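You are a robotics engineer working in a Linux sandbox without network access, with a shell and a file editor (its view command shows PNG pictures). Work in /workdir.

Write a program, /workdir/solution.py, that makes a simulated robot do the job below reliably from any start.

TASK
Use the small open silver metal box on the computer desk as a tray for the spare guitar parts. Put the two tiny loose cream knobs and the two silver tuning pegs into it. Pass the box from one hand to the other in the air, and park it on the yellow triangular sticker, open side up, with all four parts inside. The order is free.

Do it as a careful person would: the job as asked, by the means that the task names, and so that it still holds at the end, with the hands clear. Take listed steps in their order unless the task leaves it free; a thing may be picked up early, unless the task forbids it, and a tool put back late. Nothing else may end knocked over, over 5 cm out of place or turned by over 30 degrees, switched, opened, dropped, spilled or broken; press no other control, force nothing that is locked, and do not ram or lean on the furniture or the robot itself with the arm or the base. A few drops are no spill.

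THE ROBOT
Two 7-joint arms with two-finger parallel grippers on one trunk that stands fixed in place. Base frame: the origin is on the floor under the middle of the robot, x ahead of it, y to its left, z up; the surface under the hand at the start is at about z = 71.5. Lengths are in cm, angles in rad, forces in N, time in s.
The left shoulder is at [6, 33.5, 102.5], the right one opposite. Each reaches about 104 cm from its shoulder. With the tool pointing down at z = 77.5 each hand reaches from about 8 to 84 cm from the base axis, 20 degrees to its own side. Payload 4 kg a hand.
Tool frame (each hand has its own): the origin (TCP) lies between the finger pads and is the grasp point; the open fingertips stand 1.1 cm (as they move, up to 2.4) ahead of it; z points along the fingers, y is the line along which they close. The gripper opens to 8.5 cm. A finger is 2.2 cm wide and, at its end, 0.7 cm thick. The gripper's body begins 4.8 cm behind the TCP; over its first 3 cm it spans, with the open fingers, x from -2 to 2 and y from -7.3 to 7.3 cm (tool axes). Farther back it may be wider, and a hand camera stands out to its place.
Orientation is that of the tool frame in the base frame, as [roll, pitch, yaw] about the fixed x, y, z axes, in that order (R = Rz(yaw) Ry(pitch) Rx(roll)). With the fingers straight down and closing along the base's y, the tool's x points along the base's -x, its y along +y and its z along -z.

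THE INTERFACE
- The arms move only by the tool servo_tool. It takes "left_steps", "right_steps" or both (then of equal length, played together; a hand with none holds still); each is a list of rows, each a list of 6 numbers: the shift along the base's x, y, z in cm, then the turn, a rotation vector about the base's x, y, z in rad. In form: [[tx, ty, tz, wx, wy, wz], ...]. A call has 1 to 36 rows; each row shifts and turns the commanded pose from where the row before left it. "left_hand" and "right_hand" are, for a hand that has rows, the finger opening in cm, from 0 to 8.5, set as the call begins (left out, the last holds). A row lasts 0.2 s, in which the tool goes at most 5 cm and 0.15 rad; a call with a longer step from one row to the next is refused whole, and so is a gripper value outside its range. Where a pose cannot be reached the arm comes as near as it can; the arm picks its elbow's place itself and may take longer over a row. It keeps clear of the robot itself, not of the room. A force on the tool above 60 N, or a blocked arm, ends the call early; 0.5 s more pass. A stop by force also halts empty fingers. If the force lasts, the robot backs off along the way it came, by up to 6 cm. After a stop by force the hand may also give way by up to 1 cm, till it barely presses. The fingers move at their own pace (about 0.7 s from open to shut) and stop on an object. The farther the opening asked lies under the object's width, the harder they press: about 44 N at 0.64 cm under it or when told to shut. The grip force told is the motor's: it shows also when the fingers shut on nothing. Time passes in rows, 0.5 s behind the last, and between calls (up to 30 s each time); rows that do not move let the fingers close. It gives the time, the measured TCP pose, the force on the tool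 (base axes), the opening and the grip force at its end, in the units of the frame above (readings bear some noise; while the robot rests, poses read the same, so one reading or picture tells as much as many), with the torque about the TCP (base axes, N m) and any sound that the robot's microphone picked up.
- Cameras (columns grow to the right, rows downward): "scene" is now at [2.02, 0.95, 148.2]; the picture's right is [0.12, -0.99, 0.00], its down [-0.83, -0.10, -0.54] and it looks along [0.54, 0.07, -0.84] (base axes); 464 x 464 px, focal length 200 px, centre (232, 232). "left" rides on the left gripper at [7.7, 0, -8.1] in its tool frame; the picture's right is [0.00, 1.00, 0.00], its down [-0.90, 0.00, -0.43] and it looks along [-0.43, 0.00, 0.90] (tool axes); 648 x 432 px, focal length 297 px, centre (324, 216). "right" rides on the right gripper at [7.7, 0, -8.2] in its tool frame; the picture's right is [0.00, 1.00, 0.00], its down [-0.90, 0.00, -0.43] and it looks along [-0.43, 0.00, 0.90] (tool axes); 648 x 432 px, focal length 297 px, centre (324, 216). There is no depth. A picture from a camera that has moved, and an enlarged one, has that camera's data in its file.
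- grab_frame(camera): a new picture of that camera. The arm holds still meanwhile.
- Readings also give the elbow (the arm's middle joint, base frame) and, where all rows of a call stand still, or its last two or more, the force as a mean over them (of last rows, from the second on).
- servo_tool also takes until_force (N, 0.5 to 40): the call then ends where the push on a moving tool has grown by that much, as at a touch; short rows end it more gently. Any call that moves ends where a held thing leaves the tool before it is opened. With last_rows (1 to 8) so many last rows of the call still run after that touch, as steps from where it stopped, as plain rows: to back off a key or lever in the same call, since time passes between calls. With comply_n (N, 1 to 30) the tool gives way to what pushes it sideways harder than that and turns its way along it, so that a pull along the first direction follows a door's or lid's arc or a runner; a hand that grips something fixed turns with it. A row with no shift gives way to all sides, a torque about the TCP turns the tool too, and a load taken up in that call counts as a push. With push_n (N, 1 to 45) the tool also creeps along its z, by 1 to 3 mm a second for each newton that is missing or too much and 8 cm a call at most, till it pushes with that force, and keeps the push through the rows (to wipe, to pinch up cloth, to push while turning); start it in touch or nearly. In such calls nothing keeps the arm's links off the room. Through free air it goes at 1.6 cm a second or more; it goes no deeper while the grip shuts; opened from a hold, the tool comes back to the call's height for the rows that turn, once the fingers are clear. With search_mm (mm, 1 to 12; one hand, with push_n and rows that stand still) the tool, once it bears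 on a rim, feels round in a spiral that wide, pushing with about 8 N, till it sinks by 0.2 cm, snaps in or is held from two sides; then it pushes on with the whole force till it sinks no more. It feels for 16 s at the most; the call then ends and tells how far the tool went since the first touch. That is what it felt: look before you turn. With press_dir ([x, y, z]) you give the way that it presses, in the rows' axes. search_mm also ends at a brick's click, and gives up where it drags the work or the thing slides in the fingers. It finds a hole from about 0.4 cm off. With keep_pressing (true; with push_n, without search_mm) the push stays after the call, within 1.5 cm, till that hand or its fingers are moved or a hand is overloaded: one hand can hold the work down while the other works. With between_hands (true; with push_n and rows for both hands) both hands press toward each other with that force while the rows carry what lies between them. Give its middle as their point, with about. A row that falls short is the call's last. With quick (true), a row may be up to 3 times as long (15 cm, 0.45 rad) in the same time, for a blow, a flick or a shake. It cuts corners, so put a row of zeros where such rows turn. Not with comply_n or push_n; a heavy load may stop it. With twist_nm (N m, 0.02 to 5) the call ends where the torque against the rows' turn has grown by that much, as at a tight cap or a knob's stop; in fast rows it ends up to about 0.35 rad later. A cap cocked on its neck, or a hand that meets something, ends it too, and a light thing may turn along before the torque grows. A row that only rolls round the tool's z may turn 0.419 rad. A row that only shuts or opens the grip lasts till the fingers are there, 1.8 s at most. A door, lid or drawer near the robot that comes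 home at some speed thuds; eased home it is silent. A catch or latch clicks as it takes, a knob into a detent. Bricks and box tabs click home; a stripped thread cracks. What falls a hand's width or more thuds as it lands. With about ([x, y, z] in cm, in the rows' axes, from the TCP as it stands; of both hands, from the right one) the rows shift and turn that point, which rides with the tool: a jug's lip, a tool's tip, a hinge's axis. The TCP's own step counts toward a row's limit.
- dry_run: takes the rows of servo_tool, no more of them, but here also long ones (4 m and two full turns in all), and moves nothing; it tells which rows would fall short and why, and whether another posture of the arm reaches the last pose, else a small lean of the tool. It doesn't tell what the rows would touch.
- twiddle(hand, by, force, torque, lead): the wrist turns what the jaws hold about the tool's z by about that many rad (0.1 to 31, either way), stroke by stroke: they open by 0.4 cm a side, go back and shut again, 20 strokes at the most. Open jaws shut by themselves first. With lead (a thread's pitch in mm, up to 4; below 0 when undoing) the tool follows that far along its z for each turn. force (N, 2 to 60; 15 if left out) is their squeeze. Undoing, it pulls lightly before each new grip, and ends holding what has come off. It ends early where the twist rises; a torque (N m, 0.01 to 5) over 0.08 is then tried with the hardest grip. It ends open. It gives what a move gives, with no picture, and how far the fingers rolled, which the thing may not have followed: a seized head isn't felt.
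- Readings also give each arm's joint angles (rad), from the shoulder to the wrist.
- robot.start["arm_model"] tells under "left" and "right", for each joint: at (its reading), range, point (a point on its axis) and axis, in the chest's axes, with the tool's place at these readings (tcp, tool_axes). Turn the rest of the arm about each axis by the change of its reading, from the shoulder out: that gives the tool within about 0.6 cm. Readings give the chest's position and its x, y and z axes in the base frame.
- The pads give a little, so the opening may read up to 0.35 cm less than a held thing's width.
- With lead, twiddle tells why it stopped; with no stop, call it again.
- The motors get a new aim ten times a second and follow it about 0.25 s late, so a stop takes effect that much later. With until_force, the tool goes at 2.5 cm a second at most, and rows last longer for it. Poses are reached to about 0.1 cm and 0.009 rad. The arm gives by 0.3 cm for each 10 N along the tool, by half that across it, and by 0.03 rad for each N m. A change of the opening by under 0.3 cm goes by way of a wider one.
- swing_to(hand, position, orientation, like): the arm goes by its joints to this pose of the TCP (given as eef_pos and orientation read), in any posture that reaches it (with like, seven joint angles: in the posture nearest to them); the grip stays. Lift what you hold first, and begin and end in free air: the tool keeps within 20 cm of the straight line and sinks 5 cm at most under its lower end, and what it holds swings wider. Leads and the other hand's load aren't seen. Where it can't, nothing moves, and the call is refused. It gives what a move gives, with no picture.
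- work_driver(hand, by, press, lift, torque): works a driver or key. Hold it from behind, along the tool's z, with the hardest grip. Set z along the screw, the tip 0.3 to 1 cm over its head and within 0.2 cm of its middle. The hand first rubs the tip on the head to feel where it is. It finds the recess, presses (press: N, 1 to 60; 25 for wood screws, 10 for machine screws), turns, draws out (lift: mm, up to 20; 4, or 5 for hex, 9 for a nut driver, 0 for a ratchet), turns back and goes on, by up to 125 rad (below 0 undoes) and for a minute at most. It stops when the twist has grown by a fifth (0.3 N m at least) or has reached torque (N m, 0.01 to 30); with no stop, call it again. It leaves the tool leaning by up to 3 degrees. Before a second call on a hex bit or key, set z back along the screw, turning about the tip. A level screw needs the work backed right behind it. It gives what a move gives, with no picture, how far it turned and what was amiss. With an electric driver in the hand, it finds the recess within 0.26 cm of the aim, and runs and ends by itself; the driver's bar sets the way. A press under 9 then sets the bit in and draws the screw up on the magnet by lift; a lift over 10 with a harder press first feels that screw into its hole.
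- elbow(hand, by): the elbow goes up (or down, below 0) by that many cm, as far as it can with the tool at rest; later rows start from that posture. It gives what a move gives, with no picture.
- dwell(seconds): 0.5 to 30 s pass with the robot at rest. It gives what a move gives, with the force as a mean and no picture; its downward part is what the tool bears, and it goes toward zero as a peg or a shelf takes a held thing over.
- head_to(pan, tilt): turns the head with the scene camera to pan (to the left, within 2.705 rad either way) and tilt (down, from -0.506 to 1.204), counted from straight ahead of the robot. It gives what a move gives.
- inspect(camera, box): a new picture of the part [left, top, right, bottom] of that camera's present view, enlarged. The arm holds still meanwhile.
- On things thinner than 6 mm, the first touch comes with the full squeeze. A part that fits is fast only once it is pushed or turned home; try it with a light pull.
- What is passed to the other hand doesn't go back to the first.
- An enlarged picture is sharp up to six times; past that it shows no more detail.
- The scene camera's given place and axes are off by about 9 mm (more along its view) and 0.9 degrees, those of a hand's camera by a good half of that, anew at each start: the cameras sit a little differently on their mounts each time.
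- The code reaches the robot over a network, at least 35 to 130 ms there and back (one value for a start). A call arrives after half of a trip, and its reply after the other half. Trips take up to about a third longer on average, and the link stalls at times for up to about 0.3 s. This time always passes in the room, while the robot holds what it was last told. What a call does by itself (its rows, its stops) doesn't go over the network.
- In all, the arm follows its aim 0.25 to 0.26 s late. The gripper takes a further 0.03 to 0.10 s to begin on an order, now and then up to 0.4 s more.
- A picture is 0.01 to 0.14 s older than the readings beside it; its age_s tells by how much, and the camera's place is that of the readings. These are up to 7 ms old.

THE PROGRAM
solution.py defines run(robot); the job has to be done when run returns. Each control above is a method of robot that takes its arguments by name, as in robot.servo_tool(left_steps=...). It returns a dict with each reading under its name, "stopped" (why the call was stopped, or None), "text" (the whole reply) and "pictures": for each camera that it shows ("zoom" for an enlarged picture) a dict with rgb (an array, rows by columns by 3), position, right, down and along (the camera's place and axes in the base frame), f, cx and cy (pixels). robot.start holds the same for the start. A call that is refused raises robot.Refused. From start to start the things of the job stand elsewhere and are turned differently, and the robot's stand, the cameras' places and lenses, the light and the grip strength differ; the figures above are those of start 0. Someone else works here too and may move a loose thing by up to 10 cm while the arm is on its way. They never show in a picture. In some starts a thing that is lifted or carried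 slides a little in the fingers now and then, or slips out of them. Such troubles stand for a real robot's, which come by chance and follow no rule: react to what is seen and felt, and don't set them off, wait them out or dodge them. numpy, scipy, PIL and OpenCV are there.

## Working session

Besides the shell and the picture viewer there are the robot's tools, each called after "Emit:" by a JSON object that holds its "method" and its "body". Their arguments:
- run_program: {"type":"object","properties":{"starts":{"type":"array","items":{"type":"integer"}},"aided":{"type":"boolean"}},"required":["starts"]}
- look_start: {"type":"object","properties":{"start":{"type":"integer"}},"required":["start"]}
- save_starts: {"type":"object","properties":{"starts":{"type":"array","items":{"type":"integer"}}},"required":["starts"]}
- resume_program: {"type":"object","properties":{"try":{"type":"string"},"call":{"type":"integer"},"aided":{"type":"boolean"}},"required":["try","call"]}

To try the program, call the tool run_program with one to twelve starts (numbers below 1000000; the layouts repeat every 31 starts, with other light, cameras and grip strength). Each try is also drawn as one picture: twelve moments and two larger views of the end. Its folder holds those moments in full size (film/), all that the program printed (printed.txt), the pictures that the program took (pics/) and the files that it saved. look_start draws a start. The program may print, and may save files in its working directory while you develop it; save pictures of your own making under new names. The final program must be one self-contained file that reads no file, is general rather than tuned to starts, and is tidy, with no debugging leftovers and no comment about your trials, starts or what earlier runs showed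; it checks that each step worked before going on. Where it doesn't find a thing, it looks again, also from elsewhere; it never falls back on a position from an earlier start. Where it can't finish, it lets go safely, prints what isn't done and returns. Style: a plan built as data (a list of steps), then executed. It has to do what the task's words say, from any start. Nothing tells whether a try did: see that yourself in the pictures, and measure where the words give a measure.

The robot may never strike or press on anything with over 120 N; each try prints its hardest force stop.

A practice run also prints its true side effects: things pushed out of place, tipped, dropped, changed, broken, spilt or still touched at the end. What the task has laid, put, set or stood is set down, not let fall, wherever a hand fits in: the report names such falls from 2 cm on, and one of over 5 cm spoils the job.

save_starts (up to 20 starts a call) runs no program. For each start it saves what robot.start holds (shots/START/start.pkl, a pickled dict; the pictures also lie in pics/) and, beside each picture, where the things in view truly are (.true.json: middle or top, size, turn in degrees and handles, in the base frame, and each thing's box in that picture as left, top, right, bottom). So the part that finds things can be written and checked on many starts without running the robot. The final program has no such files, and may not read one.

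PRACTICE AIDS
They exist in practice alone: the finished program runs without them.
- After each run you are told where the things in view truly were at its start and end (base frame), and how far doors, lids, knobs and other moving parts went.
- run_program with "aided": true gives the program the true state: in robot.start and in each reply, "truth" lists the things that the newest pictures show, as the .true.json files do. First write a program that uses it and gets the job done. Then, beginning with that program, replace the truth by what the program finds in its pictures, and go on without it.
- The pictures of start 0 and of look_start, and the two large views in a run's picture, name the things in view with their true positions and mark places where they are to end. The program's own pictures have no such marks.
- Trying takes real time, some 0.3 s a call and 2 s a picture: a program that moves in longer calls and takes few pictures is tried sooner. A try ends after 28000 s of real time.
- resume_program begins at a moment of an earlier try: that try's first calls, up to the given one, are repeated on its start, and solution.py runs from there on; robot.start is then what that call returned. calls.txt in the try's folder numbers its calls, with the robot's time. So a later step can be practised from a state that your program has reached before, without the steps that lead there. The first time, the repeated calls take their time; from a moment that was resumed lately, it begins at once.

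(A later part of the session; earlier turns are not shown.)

```bash
cd /workdir && sh dev/mk.sh dev/trace.py && wc -l src/* dev/* && cat dev/mk.sh && cat src/10_head.py src/20_world.py
```

```text
2113 solution.py
      98 src/10_head.py
     326 src/20_world.py
      73 src/40_grasps.py
     178 src/45_paths.py
     235 src/50_body.py
     244 src/60_planner.py
     141 src/62_views.py
     124 src/63_fit.py
      95 src/64_find.py
     258 src/65_look.py
     276 src/80_job.py
      73 dev/aided_eyes.py
  386895 dev/cal0.pkl
      41 dev/ds.py
      14 dev/ds2.py
      26 dev/e1.py
      46 dev/e2.py
      75 dev/fake.py
      26 dev/kin0.py
      61 dev/lib.py
      35 dev/lib0.py
       5 dev/logs.py
       1 dev/mk.sh
       1 dev/mk_aided.sh
      10 dev/mont.py
       3 dev/pre38.py
      12 dev/sc.py
       4 dev/sub.py
       9 dev/t1.py
      13 dev/t10.py
      17 dev/t11.py
      13 dev/t12.py
      10 dev/t13.py
      18 dev/t14.py
      36 dev/t15.py
      14 dev/t16.py
      15 dev/t17.py
       9 dev/t18.py
      16 dev/t19.py
      23 dev/t2.py
      12 dev/t20.py
      20 dev/t21.py
       7 dev/t22.py
      15 dev/t23.py
       6 dev/t24.py
      24 dev/t25.py
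       4 dev/t26.py
      18 dev/t27.py
       9 dev/t28.py
      11 dev/t29.py
      63 dev/t3.py
      19 dev/t30.py
      21 dev/t31.py
       5 dev/t32.py
      15 dev/t4.py
      12 dev/t40.py
      24 dev/t41.py
      14 dev/t42.py
      25 dev/t43.py
       4 dev/t44.py
      13 dev/t45.py
      14 dev/t46.py
      15 dev/t47.py
      20 dev/t48.py
       9 dev/t49.py
      29 dev/t5.py
      12 dev/t6.py
       5 dev/t7.py
      15 dev/t8.py
      30 dev/t9.py
      65 dev/trace.py
      18 dev/wd.py
      33 dev/x1.py
  390175 total
cd /workdir; cat src/*.py $1 > solution.py; python3 -m py_compile solution.py; wc -l solution.py
"""Pass the metal box from hand to hand, park it on the sticker and fill it with the guitar parts.

Lengths are in cm. Poses are 4 x 4 matrices in the base frame. The desk frame has its origin on the
front left corner of the desk top, with x away from the robot and z up.
"""
import copy
import itertools
from collections import Counter
from dataclasses import dataclass, field
from typing import Callable

import cv2
import numpy as np
from scipy import ndimage
from scipy.optimize import least_squares, minimize
from scipy.spatial.transform import Rotation

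HANDS = ("left", "right")
OTHER = {"left": "right", "right": "left"}
UP = np.array([0.0, 0.0, 1.0])


class Trouble(Exception):
    """A step did not work; it may be tried again."""


# ---------------------------------------------------------------- poses

def pose(position=(0, 0, 0), axes=None):
    matrix = np.eye(4)
    matrix[:3, 3] = position
    if axes is not None:
        matrix[:3, :3] = axes
    return matrix


def about_z(degrees):
    return Rotation.from_euler("z", degrees, degrees=True).as_matrix()


def aim(azimuth, tilt, flipped=False):
    """Tool axes with the fingers leaning `tilt` degrees towards `azimuth` and closing level.

    The hand camera is on the lower side, or on the upper side when flipped.
    """
    a, t = np.radians([azimuth, tilt])
    z = np.array([np.sin(t) * np.cos(a), np.sin(t) * np.sin(a), -np.cos(t)])
    y = np.array([-np.sin(a), np.cos(a), 0.0]) * (-1 if flipped else 1)
    return np.column_stack([np.cross(y, z), y, z])


def carry(frames, points):
    """Points given in a frame (or in each of several frames), in the outer frame."""
    points = np.asarray(points, float)
    if frames.ndim == 2:
        return points @ frames[:3, :3].T + frames[:3, 3]
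    return points @ frames[:, :3, :3].transpose(0, 2, 1) + frames[:, None, :3, 3]


def shifted(frames, shift):
    moved = np.array(frames, float)
    moved[..., :3, 3] += shift
    return moved


def backed(frames, distance):
    """Tool poses drawn back along their fingers."""
    return shifted(frames, -distance * frames[..., :3, 2])


def along(a, b, count):
    """Poses with the axes of a, evenly spaced from its place to that of b."""
    return np.array([shifted(a, share * (b[:3, 3] - a[:3, 3])) for share in np.linspace(0, 1, count)])


def gap(a, b):
    """The shift and the turn (a rotation vector) from pose a to pose b."""
    return b[:3, 3] - a[:3, 3], Rotation.from_matrix(b[:3, :3] @ a[:3, :3].T).as_rotvec()


def close(a, b, distance, angle):
    shift, turn = gap(a, b)
    return np.linalg.norm(shift) < distance and np.linalg.norm(turn) < angle


def unit(vectors):
    return vectors / np.maximum(np.linalg.norm(vectors, axis=-1, keepdims=True), 1e-9)


def heading(vector):
    return np.degrees(np.arctan2(vector[1], vector[0]))


def lean(frame):
    """How far a frame's z is from upright, in degrees."""
    return np.degrees(np.arccos(np.clip(frame[2, 2], -1, 1)))


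# ---------------------------------------------------------------- shapes

@dataclass
class Solid:
    """A box, or an upright cylinder, swollen by `pad`."""
    frame: np.ndarray
    half: tuple
    pad: float = 0.0
    round: bool = False

    def within(self, frame):
        return Solid(frame @ self.frame, self.half, self.pad, self.round)


def block(xs, ys, zs, rounding=0.0):
    spans = np.array([xs, ys, zs], float)
    return Solid(pose(spans.mean(1)), tuple(np.diff(spans)[:, 0] / 2 - rounding), rounding)


def drum(x, y, zs, radius, rounding=0.0):
    half = np.array([radius, radius, (zs[1] - zs[0]) / 2]) - rounding
    return Solid(pose((x, y, np.mean(zs))), tuple(half), rounding, round=True)


def rod(a, b, radius):
    a, b = np.array(a, float), np.array(b, float)
    axes = Rotation.align_vectors([b - a], [UP])[0].as_matrix()
    return Solid(pose((a + b) / 2, axes), (0, 0, np.linalg.norm(b - a) / 2), radius)


class Obstacles:
    """Signed distances to a set of solids."""

    def __init__(self, solids):
        self.solids = list(solids)
        inverse = np.linalg.inv([s.frame for s in self.solids]).astype(np.float32)
        self.axes = inverse[:, :3, :3].transpose(1, 0, 2)
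        self.origin = inverse[:, :3, 3].T[:, :, None]
        self.half = np.float32([s.half for s in self.solids]).T[:, :, None]
        self.pad = np.float32([s.pad for s in self.solids])[:, None]
        self.round = np.array([s.round for s in self.solids])

    def distance(self, points):
        flat = np.asarray(points, np.float32).reshape(-1, 3)
        nearest = np.empty(len(flat), np.float32)
        for i in range(0, len(flat), 2000):
            local = np.abs(self.axes @ flat[i:i + 2000].T + self.origin)
            local[0, self.round] = np.hypot(local[0, self.round], local[1, self.round])
            local -= self.half
            local[1, self.round] = -1e3
            outside = np.sqrt((np.maximum(local, 0) ** 2).sum(0))
            nearest[i:i + 2000] = (outside + np.minimum(local.max(0), 0) - self.pad).min(0)
        return nearest.reshape(np.shape(points)[:-1])

    def clearance(self, frames, balls):
        """The least gap of balls (rows of x, y, z, radius) that ride on each of the frames."""
        return (self.distance(carry(frames, balls[:, :3])) - balls[:, 3]).min(-1)

    def hide(self, points, eye):
        """Which of the points cannot be seen from the eye."""
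        ways, lengths = unit(eye - points), np.linalg.norm(eye - points, axis=-1)
        gone, hidden = np.full(lengths.shape, 0.3), np.zeros(lengths.shape, bool)
        for _ in range(40):
            going = ~hidden & (gone < lengths - 4)
            if not going.any():
                break
            room = self.distance(points[going] + gone[going, None] * ways[going])
            hidden[going] = room < 0.05
            gone[going] += np.maximum(room, 0.4)
        return hidden


# The furniture, in the desk frame. The monitor frame lies under the front of the square screen.
DESK_DEPTH, DESK_WIDTH, DESK_HEIGHT = 50.0, 94.0, 71.5
RISER_TOP, FOOT_TOP = 8.5, 9.9
STAND_FOOT = (8.0, -79.7, 8.0)
MONITOR = pose((26.4, -83.4, 0), about_z(-36))
DESK_TOP = block((0, DESK_DEPTH), (-DESK_WIDTH, 0), (-30, 0))
RISER = block((20.5, 52), (-93.5, -56.3), (6.5, RISER_TOP))
MONITOR_FOOT = block((-3.6, 12.6), (5.8, 23.8), (RISER_TOP, FOOT_TOP)).within(MONITOR)
KEYBOARD = block((-0.7, 21), (-23, 23), (0, 3.0)).within(pose((18.2, -33.3, 0), about_z(1.8)))
SUPPORTS = [DESK_TOP, drum(*STAND_FOOT[:2], (0, 1.3), STAND_FOOT[2]), KEYBOARD, RISER, MONITOR_FOOT]
FURNITURE = SUPPORTS + [
    drum(22.5, -58.5, (0, 7), 1.6),                                     # riser leg
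    drum(26, -66, (0, 4), 3),                                           # what lies under the riser
    block((-5.5, -4.2), (8.5, 21), (RISER_TOP, 9.3)).within(MONITOR),   # pen
    block((-0.2, 5), (-3, 33.3), (14.7, 45.2)).within(MONITOR),         # square screen
    block((4.7, 8), (10.8, 18.9), (FOOT_TOP, 15)).within(MONITOR),      # its neck
    block((-6, 8), (18, 26), (27.5, 46.5)).within(MONITOR),             # headphones
    rod((-3.4, 22.3, 28), (-3.9, 22.5, 13), -0.7).within(MONITOR),      # their cord, which gives way
    rod((-3.9, 22.5, 13), (-7.2, 29.4, 7), -0.7).within(MONITOR),
    block((37.5, 44), (-54.5, -12), (0, 32.5)),                         # wide screen
    drum(27.2, -90.5, (RISER_TOP, 19), 3.2),                            # can
    drum(33, -87.5, (RISER_TOP, 15), 2.8),                              # cup
    block((-3, 3.5), (-80, -77.5), (-6, 4)),                            # clamp
    rod((8, -79.7, 0), (8, -79.7, 32), 1.7),                            # stand
    rod((6.5, -79.7, 32.4), (9.5, -79.7, 32.4), 2.6),                   # hinge
    rod((9, -79.7, 32.4), (9, -47.8, 16.5), 1.3),                       # boom
    rod((9, -60.5, 23), (12, -59.7, 23.5), 1.2),                        # its thumb screw
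    rod((9, -47.5, 16.5), (8.4, -45.5, 11), 1.0),                       # microphone clip
    rod((8.2, -42.6, 11.4), (8.2, -38.2, 27.9), 2.8),                   # microphone
    rod((8.3, -43.5, 9), (8.3, -46.5, 5.3), 0.4),                       # loop hanging from it
    block((-120, 70), (9, 90), (-70, 7)),                               # bench on the left
    block((8, 70), (15, 90), (7, 19)),                                  # things on it
    block((3, 70), (-160, -96), (-70, 24)),                             # stack on the right
    block((53, 70), (-160, 90), (-70, 150)),                            # wall
]
CLEAR_GROUND = [block((6, 14), (-66, -6), (-1, 0)), block((23, 31), (-78, -61), (RISER_TOP - 1, RISER_TOP))]
TRUNK = [
    block((-14, 18.5), (-44, 44), (80, 89.6)),
    rod((-2, 0, 0), (-2, 0, 140), 5),
    rod((0, 0, 146), (0, 0, 152), 9),
    rod((6, 33, 90), (6, 33, 101), 5),
    rod((6, -33, 90), (6, -33, 101), 5),
]

# The things of the job. Each frame lies under the thing's middle, with x along its length.
BOX_LENGTH, BOX_WIDTH, BOX_HEIGHT, WALL, FLOOR = 12.0, 6.6, 3.6, 0.25, 0.4


def box_walls(thickness):
    x, y, heights = BOX_LENGTH / 2 - WALL, BOX_WIDTH / 2 - WALL, (0, BOX_HEIGHT)
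    return ([block((-x - WALL, x + WALL), sorted((s * y, s * (y + thickness))), heights) for s in (-1, 1)]
            + [block(sorted((s * x, s * (x + thickness))), (-y - WALL, y + WALL), heights) for s in (-1, 1)])


SHAPES = {
    "box": box_walls(WALL) + [block((-BOX_LENGTH / 2, BOX_LENGTH / 2), (-BOX_WIDTH / 2, BOX_WIDTH / 2), (0, FLOOR))],
    "knob": [drum(0, 0, (0, 0.33), 0.75), drum(0, 0, (0.5, 1.8), 0.54, 0.17)],
    "peg": [block((-2.08, 0.1), (-0.78, 0.78), (0, 0.95), 0.12),    # body
            block((1.0, 2.13), (-0.87, 0.87), (0, 1.73), 0.3),      # button
            rod((-1.93, 0, 1.38), (1.0, 0, 1.38), 0.24),            # shaft
            rod((-1.0, 0, 1.6), (-1.0, 0, 2.71), 0.28)],            # post
}


def ring(count):
    angles = np.linspace(0, 2 * np.pi, count, endpoint=False)
    return np.column_stack([np.cos(angles), np.sin(angles)])


def outline_points(solid):
    """The corners of a block, or points round both ends of a drum, without the swelling."""
    signs = [(*xy, z) for xy in (ring(16) if solid.round else itertools.product((-1, 1), repeat=2)) for z in (-1, 1)]
    return carry(solid.frame, np.unique(np.array(signs) * solid.half, axis=0))


@dataclass(eq=False)
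class Thing:
    kind: str
    frame: np.ndarray
    views: list = field(default_factory=list)       # the pictures that show it where it now is

    @property
    def place(self):
        return self.frame[:3, 3]

    def solids(self):
        return [s.within(self.frame) for s in SHAPES[self.kind]]

    def balls(self):
        """Balls (rows of x, y, z, radius) that span the thing, in its own frame."""
        if self.kind == "box":
            steps = np.linspace(-1, 1, 5)
            return np.array([(x * BOX_LENGTH / 2, y * BOX_WIDTH / 2, z, 0)
                             for x in steps for y in steps[::2] for z in (0, BOX_HEIGHT)])
        return np.array([(*point, s.pad) for s in SHAPES[self.kind] for point in outline_points(s)[::3 if s.round else 1]])

    def bottom(self):
        balls = self.balls()
        return (carry(self.frame, balls[:, :3])[:, 2] - balls[:, 3]).min()


# ---------------------------------------------------------------- the hand and the arm

PAD_HALF, PAD_THICK = 1.1, 0.65
HAND_BODY = np.array([
    (0, 0, -27, 5.8), (0, 0, -23, 5.2), (0, 0, -19, 4.7), (0, 0, -16, 4.5), (0, 0, -13.5, 4.4), (0, 0, -11.3, 4.2),
    (0, 1.8, -7.4, 2.7), (0, -1.8, -7.4, 2.7), (-4.1, 0, -9.7, 2.4), (-4.1, 0, -11.6, 2.4),
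    (8.3, 0.6, -10.1, 2.2), (8.3, -0.6, -10.1, 2.2), (5.5, 0, -11.5, 1.3),
    (5.8, 2.7, -15.5, 3.1), (5.8, 0, -15.5, 3.1), (5.8, -2.7, -15.5, 3.1)])


def tip_reach(opening):
    """How far the fingertips stand ahead of the TCP."""
    return np.interp(opening, (0, 1.5, 3.5, 5, 6.6, 7.6, 8.5), (2.4, 2.4, 2.3, 2.1, 1.75, 1.45, 1.1))


def finger_balls(opening, fine=True):
    """Both fingers with their links, as balls in the tool frame."""
    tip, inner = tip_reach(opening), opening / 2
    across = np.linspace(-PAD_HALF, PAD_HALF, 5 if fine else 2)
    balls = [(x, inner + y, tip - back, 0) for x in across
             for y, backs in ((0, (0, 0.6, 1.2, 1.9, 2.7)), (PAD_THICK, (0,)), (2 * PAD_THICK, (0.7, 1.3, 2, 2.7, 3.4)))
             for back in (backs if fine else backs[:1])]
    knuckle = np.array([inner + 2.45, tip - 4.9])
    elbow = np.array([np.interp(opening, (0, 3.5, 8.5), (5.6, 6.0, 6.3)), np.interp(opening, (0, 8.5), (-7, -9))])
    for x in (-0.9, 0, 0.9):
        balls += [(x, *(knuckle + share * (elbow - knuckle)), 0.85) for share in (0, 0.25, 0.5, 0.75, 1)]
        balls += [(1.45 * x, inner + 0.8, tip - 4.5, 0.75), (1.45 * x, inner / 2 + 1.0, tip / 2 - 6.3, 0.8)]
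    balls = np.array(balls)
    return np.vstack([balls, balls * (1, -1, 1, 1)])


def hand_balls(opening, fine=True):
    return np.vstack([HAND_BODY, finger_balls(opening, fine)])


class Arm:
    """Kinematics of one arm, from the model that the robot tells."""
    LINKS = ((1, 3, np.linspace(0.45, 0.85, 3), 6.5), (3, 5, np.zeros(1), 8.0),
             (3, 5, np.linspace(0.2, 0.8, 4), 5.8), (3, 5, np.ones(1), 6.5))

    def __init__(self, start, hand):
        model = start["arm_model"][hand]
        chest = pose(start["chest position"], np.array(start["chest axes"]).T)
        self.rest = np.array(model["at"])
        self.low, self.high = np.array(model["range"]).T
        self.points = carry(chest, model["point"])
        self.axes = unit(np.array(model["axis"]) @ chest[:3, :3].T)
        self.tool = chest @ pose(model["tcp"], Rotation.from_matrix(np.array(model["tool_axes"]).T).as_matrix())
        self.cross = np.array([np.cross(np.eye(3), axis) for axis in self.axes])
        tool, points, axes = (v[0] for v in self.forward(np.zeros(7)))
        self.shoulder, self.straight = points[1], tool[:3, :3]
        self.upper, self.lower = points[3, 2] - points[1, 2], points[5, 2] - points[3, 2]
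        self.wrist = tool[2, 3] - points[5, 2]
        self.signs = np.sign(axes.sum(1))

    def forward(self, joints):
        """Tool poses, and a point and the direction of each joint axis, for rows of joint angles."""
        turn = (np.atleast_2d(joints) - self.rest)[:, :, None, None]
        spins = np.eye(3) + np.sin(turn) * self.cross + (1 - np.cos(turn)) * (self.cross @ self.cross)
        link = np.tile(np.eye(4), (len(turn), 1, 1))
        points, axes = np.empty((2, len(turn), 7, 3))
        for j in range(7):
            points[:, j] = link[:, :3, :3] @ self.points[j] + link[:, :3, 3]
            axes[:, j] = link[:, :3, :3] @ self.axes[j]
            link[:, :3, :3] = link[:, :3, :3] @ spins[:, j]
            link[:, :3, 3] = points[:, j] - link[:, :3, :3] @ self.points[j]
        return link @ self.tool, points, axes

    def follow(self, joints, targets, rounds=6):
        """The joint angles nearest to the given ones that reach the targets, and whether they do."""
        joints = np.array(np.atleast_2d(joints), float)
        for _ in range(rounds):
            tools, points, axes = self.forward(joints)
            turn = Rotation.from_matrix(targets[..., :3, :3] @ tools[:, :3, :3].transpose(0, 2, 1)).as_rotvec()
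            error = np.hstack([(targets[..., :3, 3] - tools[:, :3, 3]) / 30, turn])
            rates = np.concatenate([np.cross(axes, tools[:, None, :3, 3] - points) / 30, axes], 2)
            step = rates @ np.linalg.solve(rates.transpose(0, 2, 1) @ rates + 2e-4 * np.eye(6), error[..., None])
            joints += step[..., 0] * np.minimum(1, 0.3 / (np.abs(step).max(1) + 1e-9))
        return joints, np.linalg.norm(error, axis=1) < 2e-3

    def slack(self, joints):
        """How far the joints are from their ends, the elbow from being stretched."""
        low = self.low + (0, 0, 0, 0.15, 0, 0, 0)
        return np.minimum(joints - low, self.high - joints).min(-1)

    def reaches(self, targets):
        span = np.linalg.norm(targets[..., :3, 3] - self.wrist * targets[..., :3, 2] - self.shoulder, axis=-1)
        return (span > 27) & (span < self.upper + self.lower - 0.6)

    def postures(self, target):
        """Joint angles that reach a tool pose, for a range of elbow places and both ways of the wrist."""
        if not self.reaches(target):
            return np.empty((0, 7))
        line = target[:3, 3] - self.wrist * target[:3, 2] - self.shoulder
        span = np.linalg.norm(line)
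        line = line / span
        along = (self.upper ** 2 - self.lower ** 2 + span ** 2) / (2 * span)
        side = unit(np.cross(line, UP))
        swivel = np.radians(np.arange(-100, 101, 12.5))[:, None]
        elbow = along * line + np.sqrt(self.upper ** 2 - along ** 2) * (
            np.cos(swivel) * np.cross(side, line) + np.sin(swivel) * side)
        upper, lower = unit(elbow), unit(span * line - elbow)
        hinge = unit(np.cross(upper, lower))
        upper_axes, lower_axes = (np.stack([np.cross(hinge, v), hinge, v], 2) for v in (upper, lower))
        hand_axes = lower_axes.transpose(0, 2, 1) @ target[:3, :3] @ self.straight.T
        bend = np.arccos((upper * lower).sum(1))[:, None]
        joints = np.vstack([np.hstack([self.ball_joint(upper_axes, self.signs[1]), bend, self.ball_joint(hand_axes, way)])
                            for way in (1, -1)]) * self.signs
        joints = joints[self.slack(joints) > -0.05]
        if not len(joints):
            return joints
        joints, reached = self.follow(joints, target)
        return joints[reached & (self.slack(joints) > 0.08)]

    @staticmethod
    def ball_joint(axes, way):
        """The turns about z, y and z that give these axes."""
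        return np.column_stack([np.arctan2(way * axes[:, 1, 2], way * axes[:, 0, 2]),
                                way * np.arccos(np.clip(axes[:, 2, 2], -1, 1)),
                                np.arctan2(way * axes[:, 2, 1], -way * axes[:, 2, 0])])

    def link_balls(self, points):
        """Centres and radii of balls that cover the upper arm and the forearm."""
        centres = [points[:, None, a] + shares[:, None] * (points[:, None, b] - points[:, None, a])
                   for a, b, shares, _ in self.LINKS]
        return np.concatenate(centres, 1), np.concatenate([np.full(len(s), r) for _, _, s, r in self.LINKS])

    def gaps(self, joints, balls, obstacles):
        """The tool poses, and the gaps to the obstacles of the links and of balls that ride on the tool."""
        tools, points, _ = self.forward(joints)
        centres, radii = self.link_balls(points)
        return tools, obstacles.distance(centres) - radii, obstacles.distance(carry(tools, balls[:, :3])) - balls[:, 3]

    def clearance(self, joints, balls, obstacles):
        return np.hstack(self.gaps(joints, balls, obstacles)[1:]).min(1)

    def solids(self, joints, opening):
        """The arm and its hand as an obstacle to the other one."""
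        (tool,), (points,), _ = self.forward(joints)
        return [rod(points[1], points[3], 6), rod(points[3], points[5], 5.5)] + hand_solids(tool, opening)


def hand_solids(tool, opening):
    tip, inner = tip_reach(opening), opening / 2
    parts = [rod((0, 0, -31), (0, 0, -24), 5.5), drum(0, 0, (-24, -10), 4.0),
             block((-2.1, 2.1), (-7.4, 7.4), (-10, -5.5)), block((-2, 2), (-inner - 4, inner + 4), (-5.5, tip - 4)),
             block((-5.6, 0), (-1.8, 1.8), (-12.6, -8.2)), block((0, 10), (-1.7, 1.7), (-12.5, -8.2)),
             block((0, 8), (-4.8, 4.8), (-18.2, -13))]
    parts += [block((-PAD_HALF, PAD_HALF), sorted((s * inner, s * (inner + 2 * PAD_THICK))), (tip - 4, tip))
              for s in (-1, 1)]
    return [part.within(tool) for part in parts]
```

```bash
cd /workdir && cat src/40_grasps.py src/45_paths.py src/50_body.py
```

```text
# ---------------------------------------------------------------- ways to hold things

@dataclass
class Grip:
    """Where the pads meet a thing, in its frame. Without an axis they close across its z from any side."""
    point: tuple
    axis: tuple
    width: float
    opening: float
    depth: float        # how far the pads' lowest corner goes below the point
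    cost: float = 0.0
    offsets: tuple = (0.0,)


GRIPS = {
    "knob": [Grip((0, 0, 1.2), None, 1.1, opening, 0.65, cost, (0, -0.3, 0.3, -0.55, 0.55))
             for opening, cost in ((3.0, 0), (2.2, 0.5))],
    "peg": [Grip((-1.0, 0, 2.45), None, 0.6, 2.6, 0.55),            # post
            Grip((-1.1, 0, 0.7), (0, 1, 0), 1.6, 3.6, 0.45, 1.0),   # body
            Grip((1.55, 0, 0.87), (0, 1, 0), 1.75, 3.6, 0.6, 1.2),  # button
            Grip((1.55, 0, 0.87), (0, 0, 1), 1.75, 3.6, 0.6, 1.2),
            Grip((0, 0, 0.75), (1, 0, 0), 4.3, 6.0, 0.5, 2.0)],     # both ends
    "box": [Grip((x, 0, 2.4), (0, 1, 0), BOX_WIDTH, 8.5, 1.3, 0.1 * abs(x)) for x in (-4.2, -3, 0, 3, 4.2)]
    + [Grip((s * (BOX_LENGTH - WALL) / 2, 0, 2.5), (1, 0, 0), WALL, 2.6, 1.1, 2.0) for s in (-1, 1)]
    + [Grip((x, s * (BOX_WIDTH - WALL) / 2, 2.5), (0, 1, 0), WALL, 2.6, 1.1, 2.5)
       for x in (-3, 0, 3) for s in (-1, 1)],
}
TILTS = (0, 10, 20, 28, 35, 42, 48, 54, 60, 66)


@dataclass
class Grasp:
    tool: np.ndarray
    grip: Grip
    cost: float


def tool_for(point, azimuth, tilt, flipped, width, depth, offset=0.0):
    """The tool pose that puts the middle of the pads' level chord on a point, `depth` over their lowest corner."""
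    axes = aim(azimuth, tilt, flipped)
    t = np.radians(max(tilt, 0.01))
    ahead = about_z(azimuth)[:, 0]
    front = min(depth / np.tan(t), (2 * PAD_HALF - depth * np.sin(t)) / np.cos(t))
    corner = point - depth * UP + (offset - (front - depth * np.tan(t)) / 2) * ahead
    tip = corner + PAD_HALF * (np.cos(t) * ahead + np.sin(t) * UP)
    return pose(tip - tip_reach(width) * axes[:, 2], axes)


def grasps_of(thing):
    """For each grip that suits the way the thing lies, its grasps from all sides."""
    axes = thing.frame[:3, :3]
    ground = thing.bottom()
    for grip in GRIPS[thing.kind]:
        if grip.axis is None and abs(axes[2, 2]) > 0.9:
            azimuths = np.arange(0, 360, 10)
        else:
            closing = unit(np.cross(UP, axes[:, 2])) if grip.axis is None else axes @ grip.axis
            if abs(closing[2]) > 0.35:
                continue
            azimuths = heading(closing) + np.array([-90, 90])
        point = carry(thing.frame, grip.point)
        depth = min(grip.depth, point[2] - ground - 0.25)
        yield grip, [Grasp(tool_for(point, azimuth, tilt, flipped, grip.width, depth, offset), grip,
                           grip.cost + (tilt / 40) ** 2 + 0.3 * flipped + 4 * offset ** 2 + abs(offset))
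                     for azimuth, tilt, flipped, offset
                     in itertools.product(azimuths, TILTS, (False, True), grip.offsets)]


def shortfall(clearance, wanted):
    """A cost that grows from 0 to 1 as a clearance shrinks from what is wanted to nothing."""
    return np.maximum(1 - clearance / wanted, 0) ** 2


# ---------------------------------------------------------------- ways through the room

class PathFinder:
    """Finds a way through joint space that keeps an arm clear, and what it carries low over clear ground."""
    SWEEP = np.array([60, 70, 45, 50, 25, 33, 10.0])    # cm that the hand moves for a radian of each joint

    def __init__(self, arm, balls, obstacles, desk, load, random):
        self.arm, self.balls, self.obstacles, self.desk, self.load, self.random = arm, balls, obstacles, desk, load, random
        self.ground = Obstacles([solid.within(desk) for solid in CLEAR_GROUND])
        self.ends = self.at_ends = self.margin = None

    def plan(self, start, goal):
        """The postures to swing through."""
        self.ends = np.array([start, goal])
        self.at_ends = self.arm.clearance(self.ends, self.balls, self.obstacles)
        ways = []
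        for sketch in [[start, goal]] + [[start, via, goal] for via in self.low_passes()] + [None] * 3:
            if sketch is None and ways:
                break
            self.margin = 1.8
            path = sketch or self.search(start, goal)
            self.margin = 1.2
            if path:
                relaxed, cost = self.relax(path)
                if all(map(self.free, relaxed, relaxed[1:])):
                    ways.append((cost, relaxed))
                elif sketch is None:
                    ways.append((np.inf, np.vstack([self.line(a, b, 6)[:-1] for a, b in zip(path, path[1:])] + [goal])))
        if not ways:
            raise Trouble("no free way for the arm")
        return self.corners(min(ways, key=lambda way: way[0])[1], 7 if self.load else 60)[1:]

    def room(self, joints):
        """Positive where the arm keeps its margin, which shrinks towards ends that are tighter themselves."""
        near_ends = (self.at_ends - 0.2 * abs(self.at_ends) - 0.15 + 0.06 * self.length(joints[:, None], self.ends)).min(1)
        return self.arm.clearance(joints, self.balls, self.obstacles) - np.minimum(self.margin, near_ends)

    def strain(self, joints):
        tools, links, gaps = self.arm.gaps(joints, self.balls, self.obstacles)
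        pressure = np.hstack([shortfall(links, 5.5), shortfall(gaps, np.where(self.balls[:, 3] > 0, 3.6, 3.0))])
        total = 25 * np.linalg.norm(pressure, axis=1) + 3 * shortfall(self.arm.slack(joints), 0.3)
        if self.load:
            away = self.ground.distance(carry(tools, [self.load.frame[:3, 3]]))[:, 0]
            total += 1.0 * np.hypot(np.maximum(away - 2.5, 0), 1)
            if self.load.thing.kind == "box":
                total += 300 * (1 - tools[:, 2, :3] @ self.load.up)
        return total

    def low_passes(self):
        """Postures half way along a long carry that hold the load just over the front strip of the desk."""
        ends = carry(np.linalg.inv(self.desk), self.arm.forward(self.ends)[0][:, :3, 3])
        if not self.load or self.load.thing.kind == "box" or np.linalg.norm(ends[1] - ends[0]) < 25:
            return []
        passes = []
        for x in (2, 9, 15):
            place = carry(self.desk, (x, ends[:, 1].mean(), 6))
            joints = np.vstack([self.arm.postures(pose(place, aim(azimuth, tilt)))
                                for azimuth in range(0, 360, 30) for tilt in (-15, 0, 15, 35)])
            if len(joints):
                costs = 10 * self.strain(joints) + 0.003 * (self.length(joints[:, None], self.ends) ** 2).sum(1)
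                passes.append((costs.min(), joints[np.argmin(costs)]))
        return [joints for _, joints in sorted(passes, key=lambda option: option[0])[:2]]

    def length(self, a, b):
        return np.linalg.norm((a - b) * self.SWEEP, axis=-1)

    def line(self, a, b, step=1.2):
        return np.linspace(a, b, int(self.length(a, b) / step) + 2)

    def free(self, a, b):
        line = self.line(a, b)
        return all(self.room(part).min() > 0 for part in (line[3::7], line) if len(part))

    def extend(self, tree, goal, limit):
        """Grows a tree of (joints, parent) towards a goal; tells whether it grew and whether it arrived."""
        near = int(np.argmin(self.length(np.array([node for node, _ in tree]), goal)))
        line = self.line(tree[near][0], goal)
        count = 1
        while count < min(len(line), limit):
            blocked = self.room(line[count:count + 10]) <= 0
            count += int(np.argmax(blocked)) if blocked.any() else len(blocked)
            if blocked.any():
                break
        if count > 2 or count == len(line):
            tree.append((line[count - 1], near))
        return count > 2 or count == len(line), count == len(line)

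    def search(self, start, goal, rounds=600):
        if self.free(start, goal):
            return [start, goal]
        trees = [[(start, None)], [(goal, None)]]
        for i in range(rounds):
            spread = self.random.choice((0.15, 0.3, 0.6)) * (1 + 2 * i / rounds)
            sample = start + self.random.uniform(-0.1, 1.1) * (goal - start) + self.random.normal(0, spread, 7)
            sample = np.clip(sample, self.arm.low + 0.1, self.arm.high - 0.1)
            mine, other = trees[i % 2], trees[1 - i % 2]
            if self.extend(mine, sample, 21)[0] and self.extend(other, mine[-1][0], np.inf)[1]:
                return self.shorten(self.branch(trees[0])[::-1] + self.branch(trees[1])[1:])
        return None

    @staticmethod
    def branch(tree):
        nodes, index = [], len(tree) - 1
        while index is not None:
            node, index = tree[index]
            nodes.append(node)
        return nodes

    def shorten(self, path):
        for i in range(60):
            if len(path) > 2:
                a, b = sorted(self.random.choice(len(path) - 1, 2, replace=False))
                cut = [path[k] + self.random.uniform() * (path[k + 1] - path[k]) for k in (a, b)]
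                if self.free(*cut):
                    path = path[:a + 1] + cut + path[b + 1:]
            if i % 20 == 19:
                kept = [0]
                while kept[-1] < len(path) - 1:
                    later = range(len(path) - 1, kept[-1] + 1, -1)
                    kept.append(next((k for k in later if self.free(path[kept[-1]], path[k])), kept[-1] + 1))
                path = [path[k] for k in kept]
        return path

    def spaced(self, path, step):
        marks = np.r_[0, np.cumsum(self.length(np.array(path[1:]), np.array(path[:-1])))]
        even = np.linspace(0, marks[-1], int(np.clip(marks[-1] / step, 3, 50)) + 1)
        return np.column_stack([np.interp(even, marks, column) for column in np.transpose(path)])

    def relax(self, path):
        """Lets a path settle like an elastic band to the least strain along its length; tells that cost too."""
        probes = np.vstack([np.zeros(7), 0.05 * np.eye(7)])

        def cost(flat):
            nodes = np.vstack([band[0], flat.reshape(-1, 7), band[-1]])
            steps = np.diff(nodes, axis=0)
            lengths = np.linalg.norm(steps, axis=1, keepdims=True) + 1e-6
            middles = (nodes[1:] + nodes[:-1])[:, None] / 2
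            strains = 1 + self.strain(((middles + probes) / self.SWEEP).reshape(-1, 7)).reshape(-1, 8)
            push = lengths * (strains[:, 1:] - strains[:, :1]) / 0.05 / 2
            pull = steps * (strains[:, :1] / lengths + 2 * stiffness)
            slope = push[1:] + push[:-1] + pull[:-1] - pull[1:]
            return (strains[:, :1] * lengths + stiffness * lengths ** 2).sum(), slope.ravel()

        last, stiffness = np.inf, 0.15
        for _ in range(10):
            band = self.spaced(path, 6) * self.SWEEP
            low = np.maximum(band[1:-1] - 5, (self.arm.low + 0.1) * self.SWEEP).ravel()
            high = np.minimum(band[1:-1] + 5, (self.arm.high - 0.1) * self.SWEEP).ravel()
            result = minimize(cost, band[1:-1].ravel(), jac=True, method="L-BFGS-B", options={"maxfun": 10},
                              bounds=np.column_stack([low, np.maximum(low, high)]))
            path = np.vstack([band[0], result.x.reshape(-1, 7), band[-1]]) / self.SWEEP
            if result.fun > 0.97 * last:
                break
            last = result.fun
        return path, result.fun

    def corners(self, path, stride):
        """Fewer postures for the same way, between which the tool goes `stride` at most, nearly straight."""
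        path = np.array(path)
        track = self.arm.forward(path)[0][:, :3, 3]

        def direct(i, k):
            line = self.line(path[i], path[k])
            places = self.arm.forward(line)[0][:, :3, 3]
            return (self.length(path[i:k, None], line).min(1).max() < 3 and np.abs(path[k] - path[i]).max() < 2
                    and np.linalg.norm(track[k] - track[i]) < stride
                    and np.linalg.norm(places - np.linspace(track[i], track[k], len(line)), axis=1).max() < 10
                    and places[:, 2].min() > min(track[i, 2], track[k, 2]) - 2 and self.free(path[i], path[k]))

        kept = [0]
        while kept[-1] < len(path) - 1:
            end = kept[-1] + 1
            while end < len(path) - 1 and direct(kept[-1], end + 1):
                end += 1
            kept.append(end)
        return path[kept]


# ---------------------------------------------------------------- moving

@dataclass
class Load:
    """A held thing: its frame and what was up as it lay, both in tool axes, and its width in the fingers."""
    thing: Thing
    frame: np.ndarray
    up: np.ndarray
    grip: Grip
    width: float

    @classmethod
    def taken(cls, thing, tool, grip):
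        return cls(thing, np.linalg.inv(tool) @ thing.frame, tool[2, :3], grip, grip.width)

    def balls(self):
        balls = self.thing.balls()
        return np.column_stack([carry(self.frame, balls[:, :3]), balls[:, 3]])


@dataclass
class Routes:
    """The postures from which an arm can follow a chain of straight moves, and where each one ends."""
    first: np.ndarray
    last: np.ndarray
    cost: np.ndarray

    def __len__(self):
        return len(self.cost)

    def costs_from(self, joints):
        return self.cost + np.linalg.norm((self.first - np.asarray(joints)[..., None, :]) * JOINT_COST, axis=-1)

    def best(self, joints, then=None):
        """The best first posture when coming from `joints`, with an eye on the routes that follow."""
        costs = self.costs_from(joints)
        if then is not None:
            costs = costs + 2 * then.costs_from(self.last).min(1)
        return self.first[np.argmin(costs)]


JOINT_COST = np.array([1, 1.2, 0.8, 1, 0.7, 0.8, 0.6])
STRAY = 12.0        # how far a thing may go when it is moved or falls
REST = {"left": (26, 47, 112), "right": (26, -47, 114)}


class Body:
    """The robot, what it holds, what it knows to stand around it, and its collision-free moves."""

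    def __init__(self, robot):
        self.robot, self.state = robot, robot.start
        self.arms = {hand: Arm(robot.start, hand) for hand in HANDS}
        self.loads = dict.fromkeys(HANDS)
        self.desk = self.sticker = None
        self.doubt = 0.0        # how far the furniture may be from where it is believed to be
        self.things = []
        self.contents = []      # the parts in the box, in its frame; they are not among the things
        self.lost = []          # things as they were last believed to be, before they went missing
        self.random = np.random.default_rng(0)

    def call(self, control, **arguments):
        try:
            reply = getattr(self.robot, control)(**arguments)
        except self.robot.Refused as refusal:
            raise Trouble(f"{control} was refused: {refusal}") from None
        if "left_eef_pos" in reply:
            self.state = reply
        return reply

    def tool(self, hand):
        axes = Rotation.from_euler("xyz", self.state[f"{hand}_orientation"]).as_matrix()
        return pose(self.state[f"{hand}_eef_pos"], axes)

    def joints(self, hand):
        return np.array(self.state[f"{hand}_joint angles"])

    def opening(self, hand):
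        return float(np.clip(self.state[f"{hand}_width"], 0, 8.5))

    # What is in the way.

    def furniture(self):
        return [Solid(self.desk @ s.frame, s.half, s.pad + self.doubt, s.round) for s in FURNITURE]

    def held(self):
        """The things in the hands, at their present places."""
        for hand, load in self.loads.items():
            if load:
                load.thing.frame = self.tool(hand) @ load.frame
        return [load.thing for load in self.loads.values() if load]

    def loose(self, but=()):
        """The things that lie about. A missing box may be anywhere round its last place."""
        solids = [s for thing in self.things if thing not in [*but, *self.held()] for s in thing.solids()]
        if not self.known("box"):
            heights = self.desk[2, 3] + np.array([0, BOX_HEIGHT])
            solids += [drum(*box.place[:2], heights, STRAY + BOX_LENGTH / 2) for box in self.missing("box")[:1]]
        return solids

    def known(self, kind):
        return [thing for thing in self.things if thing.kind == kind]

    def missing(self, kind):
        return [thing for thing in reversed(self.lost) if thing.kind == kind]

    def stowed(self, box):
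        return [Thing(part.kind, box.frame @ part.frame) for part in self.contents]

    def stow(self, part, box):
        self.things.remove(part)
        part.frame = np.linalg.inv(box.frame) @ part.frame
        self.contents.append(part)

    def lose(self, thing):
        self.things.remove(thing)
        self.lost.append(thing)

    def other_arm(self, hand):
        other = OTHER[hand]
        solids = self.arms[other].solids(self.joints(other), self.opening(other))
        load = self.loads[other]
        return solids + (Thing(load.thing.kind, self.tool(other) @ load.frame).solids() if load else [])

    def obstacles(self, hand):
        return Obstacles(self.furniture() + TRUNK + self.loose() + self.other_arm(hand))

    def balls(self, hand):
        balls, load = hand_balls(self.opening(hand), fine=False), self.loads[hand]
        return np.vstack([balls, load.balls()]) if load else balls

    def routes(self, hand, poses, beside=()):
        """The postures from which straight moves through these poses keep the arm's links clear."""
        arm = self.arms[hand]
        first = arm.postures(poses[0]) if arm.reaches(np.array(poses)).all() else np.empty((0, 7))
        if not len(first):
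            return Routes(first, first, np.empty(0))
        obstacles = Obstacles(self.furniture() + TRUNK + list(beside))
        joints, good = first, np.ones(len(first), bool)
        slack, room = np.full((2, len(first)), np.inf)
        for target in poses:
            joints, reached = arm.follow(joints, target)
            tools, points, _ = arm.forward(joints)
            centres, radii = arm.link_balls(points)
            room = np.minimum(room, (obstacles.distance(centres) - radii).min(1))
            slack = np.minimum(slack, arm.slack(joints))
            good &= reached
        good &= (room > 0.7) & (slack > 0.08) & (obstacles.clearance(np.array(poses), HAND_BODY).min() > 0.2)
        cost = 3 * shortfall(room, 5) + 3 * shortfall(slack, 0.45) + (np.maximum(140 - points[:, 3, 2], 0) / 25) ** 2
        return Routes(first[good], joints[good], cost[good])

    # Moves.

    def check_loads(self, reply):
        if "left the tool" in (reply["stopped"] or ""):
            self.call("dwell", seconds=1)
        for hand, load in self.loads.items():
            if load and self.opening(hand) < load.width - max(0.35 * load.width, 0.12):
                self.held()
                self.loads[hand] = None
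                if load.thing not in self.held():
                    self.lose(load.thing)
                raise Trouble(f"the {load.thing.kind} slipped out of the {hand} hand")

    def line(self, hand, target, step=1.5, touch=None):
        """A straight move. With `touch` (N) it ends at a contact and tells whether there was one."""
        shift, turn = gap(self.tool(hand), target)
        rows = int(min(max(np.linalg.norm(shift) / step, np.linalg.norm(turn) / 0.06) + 1, 36))
        guard = {"until_force": touch} if touch else {}
        reply = self.call("servo_tool", **{f"{hand}_steps": [(np.r_[shift, turn] / rows).tolist()] * rows}, **guard)
        self.check_loads(reply)
        if reply["stopped"] and touch:
            return True
        if not close(self.tool(hand), target, 0.8, 0.08):
            raise Trouble(f"the {hand} hand fell short of its aim ({reply['stopped']})")
        return False

    def feel(self, hand, target, step, touch):
        """A straight move that ends at a lasting contact; tells how far short of the target it ended."""
        short = np.inf
        for _ in range(3):
            touched = self.line(hand, target, step, touch)
            before, short = short, np.linalg.norm(gap(self.tool(hand), target)[0])
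            if not touched or short < 0.45 or before - short < 0.35:
                break
        return short

    def fingers(self, hand, opening):
        if abs(opening - self.opening(hand)) > 0.15:
            self.call("servo_tool", **{f"{hand}_steps": [[0.0] * 6] * 2, f"{hand}_hand": float(np.clip(opening, 0, 8.5))})

    def swing(self, hand, joints, halvings=3):
        """A move by the joints. If it is refused, it is made in halves, and the shortest piece as a guarded line."""
        (tool,), _, _ = self.arms[hand].forward(joints)
        try:
            reply = self.call("swing_to", hand=hand, position=tool[:3, 3].tolist(), like=joints.tolist(),
                              orientation=Rotation.from_matrix(tool[:3, :3]).as_euler("xyz").tolist())
        except Trouble:
            if halvings:
                self.swing(hand, (self.joints(hand) + joints) / 2, halvings - 1)
                self.swing(hand, joints, halvings - 1)
            elif self.feel(hand, tool, step=1.0, touch=6) > 1.5:
                raise
            return
        self.check_loads(reply)
        if not close(self.tool(hand), tool, 1.5, 0.15):
            raise Trouble(f"the {hand} arm did not arrive ({reply['stopped']})")

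    def travel(self, hand, goal):
        """Takes the arm to a posture round everything that is known; with a load, slowly and low over clear ground."""
        start, load = self.joints(hand), self.loads[hand]
        if np.abs(goal - start).max() > 0.01:
            finder = PathFinder(self.arms[hand], self.balls(hand), self.obstacles(hand), self.desk, load, self.random)
            for joints in finder.plan(start, goal):
                self.swing(hand, joints)

    def rise(self, hand, height):
        """Takes a hand straight up, as far towards a height over the desk as there is room."""
        tool = self.tool(hand)
        track = along(tool, shifted(tool, max(self.desk[2, 3] + height - tool[2, 3], 0) * UP), 9)
        room = Obstacles(self.furniture() + self.other_arm(hand)).clearance(track, self.balls(hand))
        free = np.logical_and.accumulate((room >= min(room[0], 1)) & self.arms[hand].reaches(track))
        if free.any() and track[free][-1, 2, 3] > tool[2, 3] + 0.5:
            self.line(hand, track[free][-1])

    def at_rest(self, hand):
        return np.linalg.norm(self.tool(hand)[:3, 3] - REST[hand]) < 2

    def rest(self, hand):
        """Takes an empty hand out of the way, to the robot's own side."""
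        if not self.at_rest(hand) and not self.loads[hand]:
            options = [self.routes(hand, [pose(REST[hand], aim(azimuth, 0))]) for azimuth in range(0, 360, 60)]
            routes = min(filter(len, options), key=lambda option: option.costs_from(self.joints(hand)).min())
            self.travel(hand, routes.best(self.joints(hand)))
```

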